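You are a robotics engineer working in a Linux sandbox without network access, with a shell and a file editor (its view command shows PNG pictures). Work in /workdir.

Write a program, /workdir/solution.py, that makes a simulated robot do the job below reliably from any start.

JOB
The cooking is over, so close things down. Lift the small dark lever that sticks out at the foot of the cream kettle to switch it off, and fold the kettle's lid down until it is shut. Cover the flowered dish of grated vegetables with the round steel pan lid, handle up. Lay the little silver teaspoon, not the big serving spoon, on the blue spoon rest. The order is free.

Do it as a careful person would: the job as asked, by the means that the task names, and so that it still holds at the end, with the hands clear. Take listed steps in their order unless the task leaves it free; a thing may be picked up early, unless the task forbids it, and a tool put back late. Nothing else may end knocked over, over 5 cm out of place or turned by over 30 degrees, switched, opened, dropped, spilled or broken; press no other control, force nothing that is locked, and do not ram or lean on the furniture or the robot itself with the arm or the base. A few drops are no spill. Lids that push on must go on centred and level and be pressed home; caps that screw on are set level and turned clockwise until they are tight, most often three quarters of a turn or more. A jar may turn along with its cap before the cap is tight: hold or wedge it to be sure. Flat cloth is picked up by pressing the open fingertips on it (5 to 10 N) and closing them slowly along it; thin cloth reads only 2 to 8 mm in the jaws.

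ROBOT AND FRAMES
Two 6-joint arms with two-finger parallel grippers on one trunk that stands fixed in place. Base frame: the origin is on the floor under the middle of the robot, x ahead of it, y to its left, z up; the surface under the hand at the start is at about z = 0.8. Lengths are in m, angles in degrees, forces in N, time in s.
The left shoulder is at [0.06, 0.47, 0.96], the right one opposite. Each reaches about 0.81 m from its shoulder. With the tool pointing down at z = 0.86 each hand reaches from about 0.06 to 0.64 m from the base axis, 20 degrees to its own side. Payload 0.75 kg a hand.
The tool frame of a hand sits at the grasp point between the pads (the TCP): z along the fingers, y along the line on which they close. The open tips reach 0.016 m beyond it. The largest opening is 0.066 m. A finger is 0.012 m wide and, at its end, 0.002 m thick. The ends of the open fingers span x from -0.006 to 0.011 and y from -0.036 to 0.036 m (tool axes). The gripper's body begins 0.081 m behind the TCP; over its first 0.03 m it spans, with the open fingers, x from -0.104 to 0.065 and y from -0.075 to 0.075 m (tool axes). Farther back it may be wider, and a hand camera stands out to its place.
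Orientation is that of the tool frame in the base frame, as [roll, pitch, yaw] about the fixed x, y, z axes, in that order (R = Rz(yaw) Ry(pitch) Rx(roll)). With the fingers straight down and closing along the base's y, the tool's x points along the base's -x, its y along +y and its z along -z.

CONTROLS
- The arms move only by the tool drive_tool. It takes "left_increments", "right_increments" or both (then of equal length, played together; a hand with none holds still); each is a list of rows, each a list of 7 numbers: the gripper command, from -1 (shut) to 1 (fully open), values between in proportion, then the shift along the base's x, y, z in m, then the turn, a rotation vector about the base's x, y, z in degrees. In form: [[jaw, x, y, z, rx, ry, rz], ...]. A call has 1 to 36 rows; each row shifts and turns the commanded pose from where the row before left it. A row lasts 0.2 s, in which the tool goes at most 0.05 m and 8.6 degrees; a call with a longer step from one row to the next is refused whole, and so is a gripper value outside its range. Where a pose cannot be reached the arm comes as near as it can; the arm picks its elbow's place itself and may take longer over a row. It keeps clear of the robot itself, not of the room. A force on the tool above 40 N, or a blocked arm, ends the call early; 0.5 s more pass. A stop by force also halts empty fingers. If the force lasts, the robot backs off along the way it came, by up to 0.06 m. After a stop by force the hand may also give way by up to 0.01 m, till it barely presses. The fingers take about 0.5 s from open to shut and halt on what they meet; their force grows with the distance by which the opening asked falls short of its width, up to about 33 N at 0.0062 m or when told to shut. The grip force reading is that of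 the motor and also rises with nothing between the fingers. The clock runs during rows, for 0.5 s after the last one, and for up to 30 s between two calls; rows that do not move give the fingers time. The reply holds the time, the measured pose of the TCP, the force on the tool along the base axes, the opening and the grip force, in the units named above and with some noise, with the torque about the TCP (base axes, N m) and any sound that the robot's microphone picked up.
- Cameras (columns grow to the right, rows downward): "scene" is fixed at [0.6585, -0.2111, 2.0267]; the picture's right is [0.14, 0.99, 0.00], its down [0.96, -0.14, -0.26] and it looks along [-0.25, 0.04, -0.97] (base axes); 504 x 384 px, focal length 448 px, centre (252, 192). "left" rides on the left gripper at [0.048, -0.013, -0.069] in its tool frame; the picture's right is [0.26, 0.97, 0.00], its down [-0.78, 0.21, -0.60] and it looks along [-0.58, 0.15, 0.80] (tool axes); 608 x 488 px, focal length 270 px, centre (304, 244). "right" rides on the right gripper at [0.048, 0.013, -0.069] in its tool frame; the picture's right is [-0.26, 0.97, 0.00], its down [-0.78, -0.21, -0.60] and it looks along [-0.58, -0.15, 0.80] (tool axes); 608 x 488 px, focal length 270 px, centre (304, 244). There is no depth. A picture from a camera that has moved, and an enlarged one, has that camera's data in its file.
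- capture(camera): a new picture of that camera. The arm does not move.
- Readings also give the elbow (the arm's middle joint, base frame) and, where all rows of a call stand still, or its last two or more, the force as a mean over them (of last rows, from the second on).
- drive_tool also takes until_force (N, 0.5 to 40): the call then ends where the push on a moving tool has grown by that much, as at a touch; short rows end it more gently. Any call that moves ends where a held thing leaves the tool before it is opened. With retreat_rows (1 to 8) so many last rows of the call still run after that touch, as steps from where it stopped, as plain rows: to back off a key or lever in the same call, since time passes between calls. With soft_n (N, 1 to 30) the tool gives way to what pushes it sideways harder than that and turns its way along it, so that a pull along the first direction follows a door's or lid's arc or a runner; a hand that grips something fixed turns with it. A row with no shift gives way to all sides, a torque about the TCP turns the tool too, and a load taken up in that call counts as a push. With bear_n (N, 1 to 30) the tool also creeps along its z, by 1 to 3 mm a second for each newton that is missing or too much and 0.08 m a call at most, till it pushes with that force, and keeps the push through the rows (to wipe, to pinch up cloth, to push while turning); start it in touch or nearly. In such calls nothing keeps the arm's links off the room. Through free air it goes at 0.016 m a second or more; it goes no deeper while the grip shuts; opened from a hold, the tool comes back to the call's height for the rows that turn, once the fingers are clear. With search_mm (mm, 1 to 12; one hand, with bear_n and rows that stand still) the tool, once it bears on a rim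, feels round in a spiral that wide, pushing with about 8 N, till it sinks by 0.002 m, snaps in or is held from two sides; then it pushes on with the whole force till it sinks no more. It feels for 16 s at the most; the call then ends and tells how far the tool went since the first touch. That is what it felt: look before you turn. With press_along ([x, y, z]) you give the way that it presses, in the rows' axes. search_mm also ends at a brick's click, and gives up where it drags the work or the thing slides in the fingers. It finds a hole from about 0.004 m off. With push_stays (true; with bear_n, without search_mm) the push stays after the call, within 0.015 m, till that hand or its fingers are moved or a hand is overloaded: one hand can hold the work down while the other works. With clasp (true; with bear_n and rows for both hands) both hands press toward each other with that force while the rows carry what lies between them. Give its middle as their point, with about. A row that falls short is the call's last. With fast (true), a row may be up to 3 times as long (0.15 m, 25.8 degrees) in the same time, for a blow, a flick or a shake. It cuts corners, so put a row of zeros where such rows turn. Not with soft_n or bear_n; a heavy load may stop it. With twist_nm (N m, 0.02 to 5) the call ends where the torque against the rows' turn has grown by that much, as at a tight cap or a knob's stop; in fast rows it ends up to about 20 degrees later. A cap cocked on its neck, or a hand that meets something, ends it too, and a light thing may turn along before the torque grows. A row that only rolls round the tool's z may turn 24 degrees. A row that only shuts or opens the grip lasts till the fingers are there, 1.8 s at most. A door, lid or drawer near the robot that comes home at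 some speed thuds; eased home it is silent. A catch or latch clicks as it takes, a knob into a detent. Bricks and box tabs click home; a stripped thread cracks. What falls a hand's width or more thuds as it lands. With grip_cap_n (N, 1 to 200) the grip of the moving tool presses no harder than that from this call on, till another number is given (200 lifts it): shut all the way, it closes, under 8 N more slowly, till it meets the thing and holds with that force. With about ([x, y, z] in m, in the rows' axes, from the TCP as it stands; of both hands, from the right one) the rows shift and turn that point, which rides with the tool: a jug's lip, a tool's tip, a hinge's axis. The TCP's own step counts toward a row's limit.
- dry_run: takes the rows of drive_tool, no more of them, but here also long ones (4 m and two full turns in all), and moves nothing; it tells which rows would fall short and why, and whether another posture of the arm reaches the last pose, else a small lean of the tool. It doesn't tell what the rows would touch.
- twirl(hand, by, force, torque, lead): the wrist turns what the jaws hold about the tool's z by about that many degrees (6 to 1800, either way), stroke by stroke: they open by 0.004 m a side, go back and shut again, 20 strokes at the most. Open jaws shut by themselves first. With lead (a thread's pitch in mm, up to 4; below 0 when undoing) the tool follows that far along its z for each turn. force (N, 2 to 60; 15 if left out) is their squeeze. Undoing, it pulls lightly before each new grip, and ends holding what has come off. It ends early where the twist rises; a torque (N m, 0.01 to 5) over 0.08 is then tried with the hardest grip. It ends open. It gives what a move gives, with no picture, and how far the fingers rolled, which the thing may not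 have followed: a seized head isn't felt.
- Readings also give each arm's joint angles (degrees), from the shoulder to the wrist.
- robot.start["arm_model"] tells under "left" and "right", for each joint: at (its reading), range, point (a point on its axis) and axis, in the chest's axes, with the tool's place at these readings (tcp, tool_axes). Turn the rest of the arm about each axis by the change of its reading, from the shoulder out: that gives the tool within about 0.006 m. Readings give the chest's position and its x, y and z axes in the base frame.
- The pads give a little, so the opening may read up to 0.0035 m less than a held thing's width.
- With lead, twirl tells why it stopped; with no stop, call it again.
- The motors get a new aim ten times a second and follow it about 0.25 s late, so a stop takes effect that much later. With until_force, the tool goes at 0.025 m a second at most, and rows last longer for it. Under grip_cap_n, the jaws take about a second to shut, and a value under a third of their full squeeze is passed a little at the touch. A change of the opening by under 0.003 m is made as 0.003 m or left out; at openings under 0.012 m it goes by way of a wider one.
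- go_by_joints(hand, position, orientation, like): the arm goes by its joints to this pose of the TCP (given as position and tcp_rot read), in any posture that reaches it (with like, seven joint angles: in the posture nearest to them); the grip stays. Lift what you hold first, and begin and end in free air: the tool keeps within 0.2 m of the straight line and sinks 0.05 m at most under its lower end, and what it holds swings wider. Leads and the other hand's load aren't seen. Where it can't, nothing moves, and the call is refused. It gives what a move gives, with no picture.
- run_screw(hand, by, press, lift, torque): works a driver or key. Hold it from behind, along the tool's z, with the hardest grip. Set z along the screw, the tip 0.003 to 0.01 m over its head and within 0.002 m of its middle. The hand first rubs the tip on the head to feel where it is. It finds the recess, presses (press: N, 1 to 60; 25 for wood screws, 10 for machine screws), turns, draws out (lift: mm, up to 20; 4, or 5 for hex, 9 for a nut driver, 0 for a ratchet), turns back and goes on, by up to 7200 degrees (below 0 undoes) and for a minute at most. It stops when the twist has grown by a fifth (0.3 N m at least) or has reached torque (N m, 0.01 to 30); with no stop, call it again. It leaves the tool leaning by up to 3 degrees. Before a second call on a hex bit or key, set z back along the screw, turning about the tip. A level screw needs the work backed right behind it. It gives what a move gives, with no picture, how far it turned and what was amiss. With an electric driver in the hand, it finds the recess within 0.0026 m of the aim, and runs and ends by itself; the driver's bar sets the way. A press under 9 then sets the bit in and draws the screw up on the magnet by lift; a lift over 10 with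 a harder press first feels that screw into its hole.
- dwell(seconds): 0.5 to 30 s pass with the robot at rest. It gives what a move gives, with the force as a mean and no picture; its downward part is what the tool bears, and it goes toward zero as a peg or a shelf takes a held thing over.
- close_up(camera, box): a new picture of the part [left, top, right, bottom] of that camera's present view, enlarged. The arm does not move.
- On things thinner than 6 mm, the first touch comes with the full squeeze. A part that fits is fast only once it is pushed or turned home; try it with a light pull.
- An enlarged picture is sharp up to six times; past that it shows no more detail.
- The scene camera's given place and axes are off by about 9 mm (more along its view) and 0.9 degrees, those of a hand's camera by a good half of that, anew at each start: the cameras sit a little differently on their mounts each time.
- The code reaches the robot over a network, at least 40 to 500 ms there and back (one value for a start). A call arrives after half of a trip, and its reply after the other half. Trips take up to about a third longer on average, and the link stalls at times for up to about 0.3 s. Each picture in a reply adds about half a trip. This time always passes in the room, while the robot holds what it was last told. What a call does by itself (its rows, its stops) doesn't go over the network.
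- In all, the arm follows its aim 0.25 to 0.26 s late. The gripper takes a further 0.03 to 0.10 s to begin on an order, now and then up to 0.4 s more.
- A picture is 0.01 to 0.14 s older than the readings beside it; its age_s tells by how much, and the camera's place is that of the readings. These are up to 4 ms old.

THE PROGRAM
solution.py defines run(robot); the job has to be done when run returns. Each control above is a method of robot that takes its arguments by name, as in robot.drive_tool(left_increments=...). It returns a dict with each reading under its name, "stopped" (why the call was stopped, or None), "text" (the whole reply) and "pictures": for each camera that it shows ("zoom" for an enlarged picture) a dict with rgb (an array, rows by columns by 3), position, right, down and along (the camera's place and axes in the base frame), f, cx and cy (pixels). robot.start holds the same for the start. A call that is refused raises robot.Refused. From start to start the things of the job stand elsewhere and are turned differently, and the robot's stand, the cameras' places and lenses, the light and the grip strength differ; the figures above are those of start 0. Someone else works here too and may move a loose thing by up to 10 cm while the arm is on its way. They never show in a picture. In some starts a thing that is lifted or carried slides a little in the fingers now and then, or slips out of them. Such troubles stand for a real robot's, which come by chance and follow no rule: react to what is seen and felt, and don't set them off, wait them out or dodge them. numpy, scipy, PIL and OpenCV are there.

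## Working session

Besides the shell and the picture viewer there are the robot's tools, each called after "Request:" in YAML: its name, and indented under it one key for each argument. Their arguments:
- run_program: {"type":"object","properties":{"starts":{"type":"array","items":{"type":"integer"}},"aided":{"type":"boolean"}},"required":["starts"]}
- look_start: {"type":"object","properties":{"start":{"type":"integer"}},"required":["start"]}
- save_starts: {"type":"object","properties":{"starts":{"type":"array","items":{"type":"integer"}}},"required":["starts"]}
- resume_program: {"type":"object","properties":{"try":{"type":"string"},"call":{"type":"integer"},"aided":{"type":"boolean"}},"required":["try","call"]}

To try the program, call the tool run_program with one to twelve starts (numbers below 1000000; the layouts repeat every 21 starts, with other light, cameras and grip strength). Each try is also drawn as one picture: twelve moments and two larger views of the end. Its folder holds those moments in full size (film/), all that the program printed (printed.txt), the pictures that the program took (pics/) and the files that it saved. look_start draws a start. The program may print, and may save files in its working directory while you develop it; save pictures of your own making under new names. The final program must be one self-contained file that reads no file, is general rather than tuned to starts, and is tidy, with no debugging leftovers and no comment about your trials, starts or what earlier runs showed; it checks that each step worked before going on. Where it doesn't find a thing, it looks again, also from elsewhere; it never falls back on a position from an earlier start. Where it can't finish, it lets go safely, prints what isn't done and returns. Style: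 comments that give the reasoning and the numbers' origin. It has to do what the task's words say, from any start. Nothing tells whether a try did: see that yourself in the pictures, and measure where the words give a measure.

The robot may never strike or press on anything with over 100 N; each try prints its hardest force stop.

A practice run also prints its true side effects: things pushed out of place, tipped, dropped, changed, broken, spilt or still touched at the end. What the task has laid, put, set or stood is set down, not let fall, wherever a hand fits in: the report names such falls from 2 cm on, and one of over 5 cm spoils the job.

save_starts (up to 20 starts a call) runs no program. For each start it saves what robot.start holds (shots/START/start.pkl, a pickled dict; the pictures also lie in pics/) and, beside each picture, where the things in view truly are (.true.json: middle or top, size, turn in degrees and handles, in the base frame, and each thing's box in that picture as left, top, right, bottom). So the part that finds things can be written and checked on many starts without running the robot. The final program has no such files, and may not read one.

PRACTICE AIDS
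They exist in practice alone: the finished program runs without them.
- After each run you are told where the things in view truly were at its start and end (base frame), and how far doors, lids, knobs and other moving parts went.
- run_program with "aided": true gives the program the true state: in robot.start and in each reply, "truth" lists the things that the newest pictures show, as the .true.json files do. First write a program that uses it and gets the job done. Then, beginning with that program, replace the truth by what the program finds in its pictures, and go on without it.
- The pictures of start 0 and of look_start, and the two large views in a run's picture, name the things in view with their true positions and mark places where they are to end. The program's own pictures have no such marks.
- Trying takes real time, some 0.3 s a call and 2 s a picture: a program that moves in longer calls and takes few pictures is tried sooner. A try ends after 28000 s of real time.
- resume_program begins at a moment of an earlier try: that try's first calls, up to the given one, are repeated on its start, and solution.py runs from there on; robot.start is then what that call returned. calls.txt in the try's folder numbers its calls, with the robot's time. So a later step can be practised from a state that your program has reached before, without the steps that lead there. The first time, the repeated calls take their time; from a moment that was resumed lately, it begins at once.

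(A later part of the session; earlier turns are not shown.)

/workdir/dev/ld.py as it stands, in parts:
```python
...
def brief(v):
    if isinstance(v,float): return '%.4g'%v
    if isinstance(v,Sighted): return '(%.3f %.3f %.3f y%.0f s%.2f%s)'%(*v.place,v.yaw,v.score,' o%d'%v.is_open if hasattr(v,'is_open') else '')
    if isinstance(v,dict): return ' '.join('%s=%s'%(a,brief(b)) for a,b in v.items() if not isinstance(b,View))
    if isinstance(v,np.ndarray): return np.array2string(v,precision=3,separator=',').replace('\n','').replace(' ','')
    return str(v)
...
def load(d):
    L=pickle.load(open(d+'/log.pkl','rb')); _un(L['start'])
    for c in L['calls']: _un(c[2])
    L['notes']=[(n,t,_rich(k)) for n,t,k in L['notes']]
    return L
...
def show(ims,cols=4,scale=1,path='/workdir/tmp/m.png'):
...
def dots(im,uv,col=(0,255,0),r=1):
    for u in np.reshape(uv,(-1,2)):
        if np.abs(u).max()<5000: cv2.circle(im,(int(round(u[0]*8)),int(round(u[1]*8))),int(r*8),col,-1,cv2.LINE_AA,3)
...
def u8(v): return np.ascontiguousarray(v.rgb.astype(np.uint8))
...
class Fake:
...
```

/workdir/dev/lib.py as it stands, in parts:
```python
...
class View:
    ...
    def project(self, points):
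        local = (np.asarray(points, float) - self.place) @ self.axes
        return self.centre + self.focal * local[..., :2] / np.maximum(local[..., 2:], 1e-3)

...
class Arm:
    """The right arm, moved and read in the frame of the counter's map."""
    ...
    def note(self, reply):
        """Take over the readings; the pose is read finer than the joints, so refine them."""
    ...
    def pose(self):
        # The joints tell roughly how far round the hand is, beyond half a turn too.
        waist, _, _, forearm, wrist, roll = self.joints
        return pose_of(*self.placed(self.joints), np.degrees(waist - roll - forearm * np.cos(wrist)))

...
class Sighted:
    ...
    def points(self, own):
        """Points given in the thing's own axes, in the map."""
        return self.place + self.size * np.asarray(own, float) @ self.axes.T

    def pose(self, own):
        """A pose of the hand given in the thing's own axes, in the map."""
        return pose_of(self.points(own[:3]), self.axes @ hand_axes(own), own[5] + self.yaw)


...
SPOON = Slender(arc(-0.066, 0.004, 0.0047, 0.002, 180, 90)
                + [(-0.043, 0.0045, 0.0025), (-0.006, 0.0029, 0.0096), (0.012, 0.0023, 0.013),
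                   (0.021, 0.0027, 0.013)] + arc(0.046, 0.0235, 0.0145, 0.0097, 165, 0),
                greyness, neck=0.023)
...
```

Request:
run_program:
  starts: [201,203,205,206,208,209,210,211]

```text
start 201: the program ran to its end; ended at 241 s after 147 calls; force stops 5, the hardest at 40 N; side effects: none; picture: runs/031_start201/film.png
truly, at the start (base frame, m): kettle switch middle [0.344, 0.025, 0.829], turned to 14.0 degrees (shut 0.0, open 14.0); kettle lid middle [0.441, 0.027, 1.072], turned to 81.7 degrees (shut 0.0, open 82.0); steel pan lid middle [0.66, -0.132, 0.817], turned -90.0 degrees; flowered bowl middle [0.46, -0.15, 0.825], turned -90.0 degrees; teaspoon middle [0.319, -0.138, 0.807], turned -78.0 degrees; spoon rest middle [0.393, -0.424, 0.814], turned -77.0 degrees; kettle middle [0.44, 0.049, 0.914], turned -90.0 degrees; place mat middle [0.362, 0.605, 0.803], turned -90.0 degrees
truly, at the end (base frame, m): kettle switch middle [0.344, 0.025, 0.829], turned to 14.0 degrees (shut 0.0, open 14.0); kettle lid middle [0.441, 0.027, 1.072], turned to 81.7 degrees (shut 0.0, open 82.0); steel pan lid middle [0.66, -0.132, 0.817], turned -90.0 degrees; flowered bowl middle [0.46, -0.15, 0.825], turned -90.0 degrees; teaspoon middle [0.319, -0.138, 0.807], turned -78.0 degrees; spoon rest middle [0.393, -0.424, 0.814], turned -77.0 degrees; place mat middle [0.362, 0.605, 0.803], turned -90.0 degrees
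truly, parts that move: kettle switch turns from 0 (shut) to 14 (open) degrees: 14 at the start, 14 to 14 on the way, 14 at the end; kettle lid turns from 0 (shut) to 82 (open) degrees: 81.7 at the start, 81.7 to 81.7 on the way, 81.7 at the end; small plate knob turns from 0 (shut) to -250 (open) degrees: -0 at the start, -0 to -0 on the way, -0 at the end
stow at [ 0.398 -0.199  0.8  ] 274 seen [0.2 1. ] by 0.05
the teaspoon on the rest: stopped in row 2 (right hand): the force on the tool passed its limit at 40 N (the readings are from after the stop)
stow at [ 0.398 -0.199  0.8  ] 274 seen [0.2 1. ] by 0.05
the teaspoon on the rest: stopped in row 2 (right hand): the force on the tool passed its limit at 40 N (the readings are from after the stop)
stow at [ 0.398 -0.199  0.8  ] 274 seen [0.2 1. ] by 0.05
the teaspoon on the rest: stopped in row 2 (right hand): the force on the tool passed its limit at 40 N (the readings are from after the stop)
stow at [ 0.399 -0.199  0.8  ] 274 seen [0.2 1. ] by 0.05
the teaspoon on the rest: stopped in row 2 (right hand): the force on the tool passed its limit at 40 N (the readings are from after the stop)
stow at [ 0.398 -0.199  0.8  ] 274 seen [0.2 1. ] by 0.05
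the teaspoon on the rest: stopped in row 2 (right hand): the force on the tool passed its limit at 40 N (the readings are from after the stop)
stow at [ 0.375 -0.136  0.8  ] 291 seen [1.  0.5] by -0.058
the teaspoon on the rest: the spoon is no longer where it was
Not done: the teaspoon on the rest
calls 147 pics 87 cpu 84

start 203: the program ran to its end; ended at 225 s after 120 calls; force stops 6, the hardest at 40 N; side effects: none; picture: runs/031_start203/film.png
truly, at the start (base frame, m): kettle switch middle [0.344, 0.025, 0.829], turned to 14.0 degrees (shut 0.0, open 14.0); kettle lid middle [0.441, 0.027, 1.072], turned to 81.7 degrees (shut 0.0, open 82.0); steel pan lid middle [0.66, -0.132, 0.817], turned -90.0 degrees; flowered bowl middle [0.46, -0.15, 0.825], turned -90.0 degrees; teaspoon middle [0.309, -0.144, 0.807], turned -87.0 degrees; spoon rest middle [0.333, -0.383, 0.814], turned -112.0 degrees; place mat middle [0.362, 0.605, 0.803], turned -90.0 degrees; kettle middle [0.44, 0.049, 0.914], turned -90.0 degrees
truly, at the end (base frame, m): kettle switch middle [0.344, 0.025, 0.829], turned to 14.0 degrees (shut 0.0, open 14.0); kettle lid middle [0.441, 0.027, 1.072], turned to 81.7 degrees (shut 0.0, open 82.0); steel pan lid middle [0.66, -0.132, 0.817], turned -90.0 degrees; flowered bowl middle [0.46, -0.15, 0.825], turned -90.0 degrees; teaspoon middle [0.309, -0.144, 0.807], turned -87.0 degrees; spoon rest middle [0.333, -0.383, 0.814], turned -112.0 degrees; place mat middle [0.362, 0.605, 0.803], turned -90.0 degrees
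truly, parts that move: kettle switch turns from 0 (shut) to 14 (open) degrees: 14 at the start, 14 to 14 on the way, 14 at the end; kettle lid turns from 0 (shut) to 82 (open) degrees: 81.7 at the start, 81.7 to 81.7 on the way, 81.7 at the end; small plate knob turns from 0 (shut) to -250 (open) degrees: -0 at the start, -0 to -0 on the way, -0 at the end
stow at [ 0.382 -0.148  0.8  ] 261 seen [0.  0.8] by 0.05
the teaspoon on the rest: stopped in row 2 (right hand): the force on the tool passed its limit at 40 N (the readings are from after the stop)
stow at [ 0.382 -0.148  0.8  ] 261 seen [0.  0.8] by 0.05
the teaspoon on the rest: stopped in row 2 (right hand): the force on the tool passed its limit at 40 N (the readings are from after the stop)
stow at [ 0.382 -0.149  0.8  ] 261 seen [0.  0.8] by 0.05
the teaspoon on the rest: stopped in row 2 (right hand): the force on the tool passed its limit at 40 N (the readings are from after the stop)
stow at [ 0.382 -0.148  0.8  ] 261 seen [0.  0.8] by 0.05
the teaspoon on the rest: stopped in row 4 (right hand): the force on the tool passed its limit at 40 N (the readings are from after the stop)
stow at [ 0.382 -0.149  0.8  ] 261 seen [0.  0.8] by 0.05
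the teaspoon on the rest: stopped in row 2 (right hand): the force on the tool passed its limit at 40 N (the readings are from after the stop)
stow at [ 0.382 -0.148  0.8  ] 261 seen [0.  0.8] by 0.05
the teaspoon on the rest: stopped in row 4 (right hand): the force on the tool passed its limit at 40 N (the readings are from after the stop)
Not done: the teaspoon on the rest
calls 120 pics 65 cpu 90

start 205: the program ran to its end; ended at 356 s after 145 calls; force stops 0; side effects: none; picture: runs/031_start205/film.png
truly, at the start (base frame, m): kettle switch middle [0.344, 0.025, 0.829], turned to 14.0 degrees (shut 0.0, open 14.0); kettle lid middle [0.441, 0.027, 1.072], turned to 81.7 degrees (shut 0.0, open 82.0); steel pan lid middle [0.66, -0.132, 0.817], turned -90.0 degrees; flowered bowl middle [0.46, -0.15, 0.825], turned -90.0 degrees; teaspoon middle [0.306, -0.17, 0.807], turned 80.0 degrees; spoon rest middle [0.354, -0.361, 0.814], turned -1.0 degrees; place mat middle [0.362, 0.605, 0.803], turned -90.0 degrees; kettle middle [0.44, 0.048, 0.914], turned -90.0 degrees
truly, at the end (base frame, m): kettle switch middle [0.344, 0.025, 0.829], turned to 14.0 degrees (shut 0.0, open 14.0); kettle lid middle [0.441, 0.027, 1.072], turned to 81.7 degrees (shut 0.0, open 82.0); steel pan lid middle [0.66, -0.132, 0.817], turned -90.0 degrees; flowered bowl middle [0.46, -0.15, 0.825], turned -90.0 degrees; teaspoon middle [0.356, -0.204, 0.807], turned 72.0 degrees; spoon rest middle [0.354, -0.361, 0.814], turned -1.0 degrees; kettle middle [0.44, 0.048, 0.914], turned -90.0 degrees; place mat middle [0.362, 0.605, 0.803], turned -90.0 degrees
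truly, parts that move: kettle switch turns from 0 (shut) to 14 (open) degrees: 14 at the start, 14 to 14 on the way, 14 at the end; kettle lid turns from 0 (shut) to 82 (open) degrees: 81.7 at the start, 81.7 to 81.7 on the way, 81.7 at the end; small plate knob turns from 0 (shut) to -250 (open) degrees: -0 at the start, -0 to -0 on the way, -0 at the end
stow at [ 0.335 -0.183  0.8  ] 71 seen [1.  0.5] by -0.058
the teaspoon on the rest: the spoon is no longer where it was
stow at [ 0.335 -0.183  0.8  ] 71 seen [1.  0.5] by -0.058
the teaspoon on the rest: the spoon is not in the hand
stow at [ 0.334 -0.183  0.8  ] 70 seen [1.  0.5] by -0.058
the teaspoon on the rest: the spoon is not in the hand
stow at [ 0.334 -0.184  0.8  ] 70 seen [1.  0.5] by -0.058
the teaspoon on the rest: the spoon is no longer where it was
stow at [ 0.334 -0.184  0.8  ] 70 seen [1.  0.5] by -0.058
the teaspoon on the rest: the spoon is no longer where it was
stow at [ 0.334 -0.183  0.8  ] 70 seen [1.  0.5] by -0.058
Not done: the teaspoon on the rest
calls 145 pics 78 cpu 223

start 206: the program ran to its end; ended at 238 s after 148 calls; force stops 3, the hardest at 46 N; side effects: none; picture: runs/031_start206/film.png
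truly, at the start (base frame, m): kettle switch middle [0.344, -0.025, 0.829], turned to 14.0 degrees (shut 0.0, open 14.0); kettle lid middle [0.441, -0.023, 1.072], turned to 81.7 degrees (shut 0.0, open 82.0); steel pan lid middle [0.66, -0.182, 0.817], turned -90.0 degrees; flowered bowl middle [0.46, -0.2, 0.825], turned -90.0 degrees; teaspoon middle [0.288, -0.199, 0.807], turned -57.0 degrees; spoon rest middle [0.329, -0.42, 0.814], turned -165.0 degrees; place mat middle [0.362, 0.555, 0.803], turned -90.0 degrees; kettle middle [0.44, -0.001, 0.914], turned -90.0 degrees
truly, at the end (base frame, m): kettle switch middle [0.344, -0.025, 0.829], turned to 14.0 degrees (shut 0.0, open 14.0); kettle lid middle [0.441, -0.023, 1.072], turned to 81.7 degrees (shut 0.0, open 82.0); steel pan lid middle [0.66, -0.182, 0.817], turned -90.0 degrees; flowered bowl middle [0.46, -0.2, 0.825], turned -90.0 degrees; teaspoon middle [0.322, -0.137, 0.807], turned -64.0 degrees; spoon rest middle [0.329, -0.42, 0.814], turned -165.0 degrees; place mat middle [0.362, 0.555, 0.803], turned -90.0 degrees
truly, parts that move: kettle switch turns from 0 (shut) to 14 (open) degrees: 14 at the start, 14 to 14 on the way, 14 at the end; kettle lid turns from 0 (shut) to 82 (open) degrees: 81.7 at the start, 81.7 to 81.7 on the way, 81.7 at the end; small plate knob turns from 0 (shut) to -250 (open) degrees: -0 at the start, -0 to -0 on the way, -0 at the end
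stow at [ 0.388 -0.214  0.8  ] 297 seen [0.3 0. ] by -0.058
the teaspoon on the rest: the spoon is no longer where it was
stow at [ 0.407 -0.262  0.8  ] 296 seen [0.  0.8] by 0.05
the teaspoon on the rest: stopped in row 2 (right hand): the force on the tool passed its limit at 46 N (the readings are from after the stop)
stow at [ 0.407 -0.262  0.8  ] 296 seen [0.  0.8] by 0.05
the teaspoon on the rest: stopped in row 2 (right hand): the force on the tool passed its limit at 40 N (the readings are from after the stop)
stow at [ 0.407 -0.262  0.8  ] 296 seen [0.  0.8] by 0.05
the teaspoon on the rest: stopped in row 2 (right hand): the force on the tool passed its limit at 42 N (the readings are from after the stop)
stow at [ 0.35  -0.161  0.8  ] 296 seen [1.  0.5] by -0.058
the teaspoon on the rest: stopped in row 5 (right hand): the held thing left the tool
Not done: the teaspoon on the rest
calls 148 pics 88 cpu 85

start 208: the program ran to its end; ended at 163 s after 115 calls; force stops 0; side effects: none; picture: runs/031_start208/film.png
truly, at the start (base frame, m): kettle switch middle [0.344, 0.025, 0.829], turned to 14.0 degrees (shut 0.0, open 14.0); kettle lid middle [0.441, 0.027, 1.072], turned to 81.7 degrees (shut 0.0, open 82.0); steel pan lid middle [0.66, -0.132, 0.817], turned -90.0 degrees; flowered bowl middle [0.458, -0.166, 0.825], turned 178.0 degrees; teaspoon middle [0.295, -0.074, 0.807], turned 100.0 degrees; spoon rest middle [0.366, -0.416, 0.814], turned 174.0 degrees; kettle middle [0.44, 0.048, 0.914], turned -90.0 degrees; place mat middle [0.362, 0.605, 0.803], turned -90.0 degrees
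truly, at the end (base frame, m): kettle switch middle [0.344, 0.025, 0.829], turned to 14.0 degrees (shut 0.0, open 14.0); kettle lid middle [0.441, 0.027, 1.072], turned to 81.7 degrees (shut 0.0, open 82.0); steel pan lid middle [0.66, -0.132, 0.817], turned -90.0 degrees; flowered bowl middle [0.458, -0.166, 0.825], turned 178.0 degrees; teaspoon middle [0.357, -0.408, 0.817], turned 173.0 degrees; spoon rest middle [0.366, -0.416, 0.814], turned 174.0 degrees; place mat middle [0.362, 0.605, 0.803], turned -90.0 degrees
truly, parts that move: kettle switch turns from 0 (shut) to 14 (open) degrees: 14 at the start, 14 to 14 on the way, 14 at the end; kettle lid turns from 0 (shut) to 82 (open) degrees: 81.7 at the start, 81.7 to 81.7 on the way, 81.7 at the end; small plate knob turns from 0 (shut) to -250 (open) degrees: -0 at the start, -0 to -0 on the way, -0 at the end; cutlery drawer slides from 0 (shut) to 330 (open) mm: 0 at the start, 0 to 0 on the way, 0 at the end
stow at [ 0.36  -0.143  0.8  ] 109 seen [0. 1.] by 0.05
calls 115 pics 64 cpu 57

start 209: the program ran to its end; ended at 120 s after 74 calls; force stops 0; side effects: none; picture: runs/031_start209/film.png
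truly, at the start (base frame, m): kettle switch middle [0.344, 0.025, 0.829], turned to 14.0 degrees (shut 0.0, open 14.0); kettle lid middle [0.441, 0.027, 1.072], turned to 81.7 degrees (shut 0.0, open 82.0); steel pan lid middle [0.66, -0.132, 0.817], turned -90.0 degrees; flowered bowl middle [0.46, -0.15, 0.825], turned -90.0 degrees; teaspoon middle [0.265, -0.093, 0.807], turned -117.0 degrees; spoon rest middle [0.315, -0.442, 0.814], turned 33.0 degrees; kettle middle [0.44, 0.049, 0.914], turned -90.0 degrees; place mat middle [0.362, 0.605, 0.803], turned -90.0 degrees
truly, at the end (base frame, m): kettle switch middle [0.344, 0.025, 0.829], turned to 14.0 degrees (shut 0.0, open 14.0); kettle lid middle [0.441, 0.027, 1.072], turned to 81.7 degrees (shut 0.0, open 82.0); steel pan lid middle [0.66, -0.132, 0.817], turned -90.0 degrees; flowered bowl middle [0.46, -0.15, 0.825], turned -90.0 degrees; teaspoon middle [0.329, -0.445, 0.817], turned 13.0 degrees; spoon rest middle [0.315, -0.442, 0.814], turned 33.0 degrees; place mat middle [0.362, 0.605, 0.803], turned -90.0 degrees
truly, parts that move: kettle switch turns from 0 (shut) to 14 (open) degrees: 14 at the start, 14 to 14 on the way, 14 at the end; kettle lid turns from 0 (shut) to 82 (open) degrees: 81.7 at the start, 81.7 to 81.7 on the way, 81.7 at the end; small plate knob turns from 0 (shut) to -250 (open) degrees: -0 at the start, -0 to -0 on the way, -0 at the end; cutlery drawer slides from 0 (shut) to 330 (open) mm: 0 at the start, 0 to 0 on the way, 0 at the end
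stow at [ 0.385 -0.17   0.8  ] 252 seen [0.1 1. ] by 0.05
calls 74 pics 41 cpu 46

start 210: the program ran to its end; ended at 291 s after 121 calls; force stops 3, the hardest at 50 N; side effects: none; picture: runs/031_start210/film.png
truly, at the start (base frame, m): kettle switch middle [0.344, -0.025, 0.829], turned to 14.0 degrees (shut 0.0, open 14.0); kettle lid middle [0.441, -0.023, 1.072], turned to 81.7 degrees (shut 0.0, open 82.0); steel pan lid middle [0.66, -0.182, 0.817], turned -90.0 degrees; flowered bowl middle [0.46, -0.2, 0.825], turned -90.0 degrees; teaspoon middle [0.281, -0.203, 0.807], turned -123.0 degrees; spoon rest middle [0.349, -0.418, 0.814], turned -77.0 degrees; place mat middle [0.362, 0.555, 0.803], turned -90.0 degrees; kettle middle [0.44, -0.002, 0.914], turned -90.0 degrees
truly, at the end (base frame, m): kettle switch middle [0.344, -0.025, 0.829], turned to 14.0 degrees (shut 0.0, open 14.0); kettle lid middle [0.441, -0.023, 1.072], turned to 81.7 degrees (shut 0.0, open 82.0); steel pan lid middle [0.66, -0.182, 0.817], turned -90.0 degrees; flowered bowl middle [0.46, -0.2, 0.825], turned -90.0 degrees; teaspoon middle [0.346, -0.432, 0.818], turned -78.0 degrees; spoon rest middle [0.349, -0.418, 0.814], turned -77.0 degrees; place mat middle [0.362, 0.555, 0.803], turned -90.0 degrees
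truly, parts that move: kettle switch turns from 0 (shut) to 14 (open) degrees: 14 at the start, 14 to 14 on the way, 14 at the end; kettle lid turns from 0 (shut) to 82 (open) degrees: 81.7 at the start, 81.7 to 81.7 on the way, 81.7 at the end; small plate knob turns from 0 (shut) to -250 (open) degrees: -0 at the start, -0 to -0 on the way, -0 at the end
stow at [ 0.378 -0.163  0.8  ] 233 seen [0.1 0.8] by 0.05
the teaspoon on the rest: stopped in row 4 (right hand): the force on the tool passed its limit at 40 N (the readings are from after the stop)
stow at [ 0.378 -0.163  0.8  ] 233 seen [0.1 0.8] by 0.05
the teaspoon on the rest: stopped in row 4 (right hand): the force on the tool passed its limit at 42 N (the readings are from after the stop)
stow at [ 0.378 -0.163  0.8  ] 233 seen [0.1 0.8] by 0.05
the teaspoon on the rest: stopped in row 2 (right hand): the force on the tool passed its limit at 50 N (the readings are from after the stop)
stow at [ 0.359 -0.176  0.8  ] 227 seen [0.4 1. ] by 0.05
calls 121 pics 62 cpu 107

start 211: the program ran to its end; ended at 247 s after 136 calls; force stops 0; side effects: none; picture: runs/031_start211/film.png
truly, at the start (base frame, m): kettle switch middle [0.344, 0.075, 0.829], turned to 14.0 degrees (shut 0.0, open 14.0); kettle lid middle [0.441, 0.077, 1.072], turned to 81.7 degrees (shut 0.0, open 82.0); steel pan lid middle [0.66, -0.082, 0.817], turned -90.0 degrees; flowered bowl middle [0.426, -0.12, 0.825], turned 92.0 degrees; teaspoon middle [0.294, -0.045, 0.807], turned -83.0 degrees; spoon rest middle [0.369, -0.384, 0.814], turned 138.0 degrees; place mat middle [0.362, 0.655, 0.803], turned -90.0 degrees; kettle middle [0.44, 0.098, 0.914], turned -90.0 degrees
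truly, at the end (base frame, m): kettle switch middle [0.344, 0.075, 0.829], turned to 14.0 degrees (shut 0.0, open 14.0); kettle lid middle [0.441, 0.077, 1.072], turned to 81.7 degrees (shut 0.0, open 82.0); steel pan lid middle [0.66, -0.082, 0.817], turned -90.0 degrees; flowered bowl middle [0.426, -0.12, 0.825], turned 92.0 degrees; teaspoon middle [0.31, -0.042, 0.807], turned -85.0 degrees; spoon rest middle [0.369, -0.384, 0.814], turned 138.0 degrees; place mat middle [0.362, 0.655, 0.803], turned -90.0 degrees
truly, parts that move: kettle switch turns from 0 (shut) to 14 (open) degrees: 14 at the start, 14 to 14 on the way, 14 at the end; kettle lid turns from 0 (shut) to 82 (open) degrees: 81.7 at the start, 81.7 to 81.7 on the way, 81.7 at the end; small plate knob turns from 0 (shut) to -250 (open) degrees: -0 at the start, -0 to -0 on the way, -0 at the end
stow at [ 0.378 -0.144  0.8  ] 282 seen [0.2 0.2] by -0.058
the teaspoon on the rest: the spoon is not in the hand
stow at [ 0.365 -0.122  0.8  ] 278 seen [0.5 0.2] by -0.058
the teaspoon on the rest: the spoon is not in the hand
stow at [ 0.37  -0.121  0.8  ] 281 seen [0.5 0. ] by -0.058
the teaspoon on the rest: the spoon is not in the hand
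stow at [ 0.371 -0.135  0.8  ] 288 seen [0.4 0. ] by -0.058
the teaspoon on the rest: the spoon is not in the hand
stow at [ 0.372 -0.135  0.8  ] 285 seen [0.4 0. ] by -0.058
the teaspoon on the rest: the spoon is not in the hand
stow at [ 0.372 -0.134  0.8  ] 282 seen [0.4 0. ] by -0.058
the teaspoon on the rest: the spoon is not in the hand
Not done: the teaspoon on the rest
calls 136 pics 57 cpu 84
```

```bash
cd /workdir && cat > tmp/r2.py <<'E'
import sys; sys.path.insert(0,'dev')
from ld import *
def calls(d,a,b):
    L=load(d); arm=Arm(Fake(L['start']))
    E=[x[2]['errors'] for x in L['notes'] if 'errors' in x[2]]; arm.errors=E[1]
    N={}
    for n,t,k in L['notes']: N.setdefault(n,[]).append((t,k))
    for i,(n,k,r) in enumerate(L['calls']):
        if not a<=i<b: continue
        for t,x in N.get(i,[]):
            if t not in('survey','room','match'): print('     #',t,brief(x))
        if n=='drive_tool':
            arm.note(r); print(i,len(k['right_increments']),brief(arm.pose.round(4)),'w',r['right_width'],'F',r['right_contact_force'],np.degrees(arm.joints).round(),(r['stopped'] or '')[:30])
if __name__=='__main__': calls('runs/'+sys.argv[1],int(sys.argv[2]),int(sys.argv[3]))
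E
python3 tmp/r2.py 031_start203 20 36; python3 tmp/r2.py 031_start210 20 36;  python3 tmp/r2.py 031_start211 20 38
```

```text
20 2 [0.311,-0.183,0.82,13.258,32.132,-87.494] w 0.042 F [-8.0, -4.2, -0.5] [ 33.   7. 141.  89.  21.  45.] 
     # pick name=spoon score=0.8118 d=[-0.,-0.001,0.] yaw=0.1941 tip=[0.311,-0.183,0.82]
22 4 [0.318,-0.174,0.809,14.122,32.596,-87.961] w 0.0421 F [-14.6, -17.1, 17.7] [ 34.  11. 140. 100.  20.  35.] 
23 2 [0.319,-0.172,0.809,14.378,33.104,-87.389] w 0.0421 F [1.9, -2.8, 3.0] [ 34.  11. 140. 103.  21.  32.] stopped in row 2 (right hand):
     # trouble t=stopped in row 2 (right hand): the force on the tool passed its limit at 40 N (the reading
24 5 [0.309,-0.193,0.841,14.047,32.881,-87.206] w 0.042 F [11.7, 8.7, -7.3] [ 32.   2. 142.  80.  23.  53.] 
25 23 [0.202,-0.699,1.078,-0.436,2.236,-45.026] w 0.042 F [-4.6, 12.4, -10.9] [-63.  -9.  93.   6. 101. -14.] 
     # step aim=the teaspoon on the rest
33 2 [0.202,-0.7,1.08,-0.307,2.097,-45.032] w 0.042 F [-1.1, 5.7, -3.4] [-63.  -9.  92.   6. 102. -14.] 
34 22 [0.303,-0.2,0.846,12.316,31.315,-87.508] w 0.042 F [2.3, 0.7, 6.7] [ 31.  -1. 142.  67.  24.  66.] 
20 2 [0.258,-0.244,0.822,16.697,10.857,237.645] w 0.042 F [-6.1, -10.4, 0.5] [  55.   -4.  147.  -24.   20. -160.] 
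     # pick name=spoon score=0.8784 d=[-0.,0.,0.] yaw=0.1673 tip=[0.258,-0.244,0.822]
22 4 [0.264,-0.239,0.807,17.177,11.279,238.147] w 0.0416 F [-0.4, -2.5, 0.8] [  54.    1.  147.  -31.   16. -153.] stopped in row 4 (right hand):
     # trouble t=stopped in row 4 (right hand): the force on the tool passed its limit at 40 N (the reading
23 5 [0.251,-0.247,0.843,17.117,11.107,237.774] w 0.042 F [6.9, 8.2, -9.0] [  56.   -9.  147.  -20.   25. -162.] 
24 36 [0.201,-0.494,1.07,4.49,3.194,43.818] w 0.042 F [-6.9, 3.6, -11.6] [-18. -45. 122.   5. 101. -58.] 
25 20 [0.203,-0.697,1.081,-0.973,1.211,-44.732] w 0.042 F [-1.2, 0.2, 6.7] [-60. -16. 100.   0.  99. -13.] 
     # step aim=the teaspoon on the rest
33 2 [0.203,-0.697,1.079,-1.248,1.641,-44.638] w 0.042 F [-1.4, 2.3, -0.2] [-60. -15. 100.   0.  99. -13.] 
34 36 [0.243,-0.35,0.971,9.078,8.102,143.79] w 0.042 F [1.3, -0.3, 8.2] [  33.  -37.  138.    2.   68. -109.] 
35 20 [0.246,-0.255,0.852,15.448,9.065,238.198] w 0.042 F [7.8, 10.9, -2.5] [  56.  -12.  146.  -16.   31. -167.] 
20 2 [0.306,0.001,0.819,29.925,-18.438,98.641] w 0.02 F [0.3, 2.0, -6.3] [ 77.  54.  53. -27.  87. -12.] 
21 2 [0.305,0.001,0.819,29.824,-18.46,98.61] w 0.02 F [2.0, 6.5, -7.0] [ 77.  54.  53. -27.  87. -12.] 
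22 2 [0.305,0.003,0.823,29.881,-17.992,98.498] w 0.02 F [3.3, 12.0, -5.9] [ 77.  53.  53. -26.  87. -12.] 
23 2 [0.306,0.001,0.819,29.797,-18.161,98.599] w 0.02 F [-3.6, -14.6, -2.7] [ 77.  53.  54. -26.  87. -12.] 
24 2 [0.306,0.003,0.823,29.804,-17.897,98.262] w 0.02 F [-5.0, -23.5, -2.1] [ 77.  53.  53. -26.  87. -12.] 
     # pick name=spoon score=0.8457 d=[0.,-0.,0.] yaw=0.1023 tip=[0.306,0.003,0.823]
26 4 [0.314,-0.005,0.806,29.953,-18.106,98.837] w 0.02 F [0.8, 11.3, 5.7] [ 76.  53.  57. -27.  84. -11.] 
     # pick name=spoon score=0.7832 d=[-0.002,0.006,0.] yaw=-0.7751 tip=[0.314,-0.005,0.806]
28 2 [0.314,-0.005,0.805,29.956,-18.125,98.54] w 0.0 F [-0.9, 0.5, 2.6] [ 76.  53.  57. -27.  84. -11.] 
     # grip name=spoon opening=0 tip=[-0.,-0.007,0.002]
     # trouble t=the spoon is not in the hand
29 5 [0.295,0.009,0.84,30.181,-17.975,98.509] w 0.0 F [-1.6, -10.4, -7.1] [ 78.  53.  50. -26.  90. -13.] 
30 27 [0.202,-0.698,1.091,0.318,-0.727,-46.282] w 0.0 F [-3.6, 10.1, -10.6] [-66. -20. 102.   6.  99. -16.] 
     # step aim=the teaspoon on the rest
36 2 [0.202,-0.699,1.092,0.168,-1.006,-46.401] w 0.0299 F [-2.1, 2.1, -0.3] [-66. -20. 101.   6.  99. -16.] 
37 27 [0.305,0.009,0.838,10.595,-19.274,-82.052] w 0.0299 F [-11.4, -33.7, -1.7] [ 71.  58.  36. -10. 101. 155.] 
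```

```bash
cd /workdir && python3 - <<'E'
import sys; sys.path.insert(0,'dev')
from ld import *
ims=[]
for s in (208,209,210):
    L=load('runs/031_start%d'%s); print(s)
    k0=[i for i,x in enumerate(L['notes']) if x[1]=='down'][0]
    for n,t,k in L['notes'][k0:]:
        if t in('survey','seek'):
            print(' ',n,t,brief(k['things']['spoon']),k['missing'])
            if t=='seek' or len(ims)%4==0:
                v=k['view']; im=u8(v); dots(im,v.project(k['things']['spoon'].points(SPOON.edge[::3]))); c=np.int32(v.project(k['things']['spoon'].place)); 
                ims.append(cv2.getRectSubPix(im,(400,300),(float(c[0]),float(c[1]))))
        if t in('plan','slide','pick','grip','trouble'): print(' ',n,t,brief(k))
    while len(ims)%4: ims.append(np.zeros((300,400,3)))
show(ims,4,0.9)
E
```

```text
208
  48 survey (0.280 -0.064 0.800 y100 s0.71) {'spoon'}
  56 seek (0.357 -0.143 0.800 y109 s0.90) set()
  56 plan grip=[0.05,0.,0.003,-20.,0.,-0.] opening=0.042 draw=True
  61 pick name=spoon score=0.8238 d=[0.,0.001,0.] yaw=0.4766 tip=[0.335,-0.079,0.85]
  64 pick name=spoon score=0.8485 d=[-0.,0.001,0.] yaw=-0.332 tip=[0.338,-0.09,0.822]
  66 pick name=spoon score=0.8587 d=[0.,0.,0.] yaw=0.5015 tip=[0.34,-0.094,0.803]
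  67 grip name=spoon opening=0.0269 tip=[0.,0.,-0.]
  82 survey (0.298 -0.142 0.800 y110 s0.70) set()
  82 plan grip=[0.003,0.,0.004,0.,0.,-180.] seat=(0.337 -0.404 0.811 y173 s0.00) across=False spoon=(0.298 -0.142 0.800 y110 s0.70)
  86 pick name=spoon score=0.7935 d=[-0.,0.001,0.] yaw=0.0435 tip=[0.297,-0.138,0.852]
  91 pick name=spoon score=0.6982 d=[-0.,0.001,0.] yaw=0.05162 tip=[0.298,-0.138,0.824]
  93 pick name=spoon score=0.7055 d=[0.,-0.,0.] yaw=0.6151 tip=[0.295,-0.14,0.805]
  94 grip name=spoon opening=0.0048 tip=[-0.002,-0.001,-0.]
  94 slide slide=[0.,0.,0.]
  115 survey (0.336 -0.402 0.800 y171 s0.84) set()
209
  36 survey (0.282 -0.092 0.800 y243 s0.63) {'spoon'}
  44 seek (0.378 -0.167 0.800 y254 s0.85) set()
  44 plan grip=[0.003,0.,0.008,-29.698,29.698,-180.] seat=(0.342 -0.438 0.811 y32 s0.00) across=False spoon=(0.378 -0.167 0.800 y254 s0.85)
  48 pick name=spoon score=0.7955 d=[0.005,0.001,0.] yaw=-0.285 tip=[0.348,-0.187,0.845]
  52 pick name=spoon score=0.6822 d=[0.,0.001,0.] yaw=0.5203 tip=[0.369,-0.176,0.823]
  54 pick name=spoon score=0.5934 d=[-0.002,0.004,0.] yaw=2.215 tip=[0.381,-0.17,0.809]
  55 grip name=spoon opening=0.0038 tip=[0.001,-0.001,0.001]
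  55 slide slide=[0.,0.,0.]
  74 survey (0.342 -0.447 0.800 y12 s0.93) set()
210
  90 survey (0.358 -0.171 0.800 y228 s0.46) set()
  90 plan grip=[0.018,0.,0.006,-24.,0.,-180.] seat=(0.360 -0.424 0.811 y283 s0.00) across=False spoon=(0.358 -0.171 0.800 y228 s0.46)
  94 pick name=spoon score=0.7958 d=[0.,-0.001,0.] yaw=-0.6367 tip=[0.332,-0.198,0.853]
  100 pick name=spoon score=0.6975 d=[-0.,0.,0.] yaw=0.1579 tip=[0.341,-0.191,0.825]
  102 pick name=spoon score=0.7469 d=[0.002,0.004,0.] yaw=1.551 tip=[0.345,-0.188,0.807]
  103 grip name=spoon opening=0.0049 tip=[-0.003,-0.004,0.001]
  103 slide slide=[0.003,0.02,0.]
  121 survey (0.354 -0.431 0.800 y279 s0.69) set()
```

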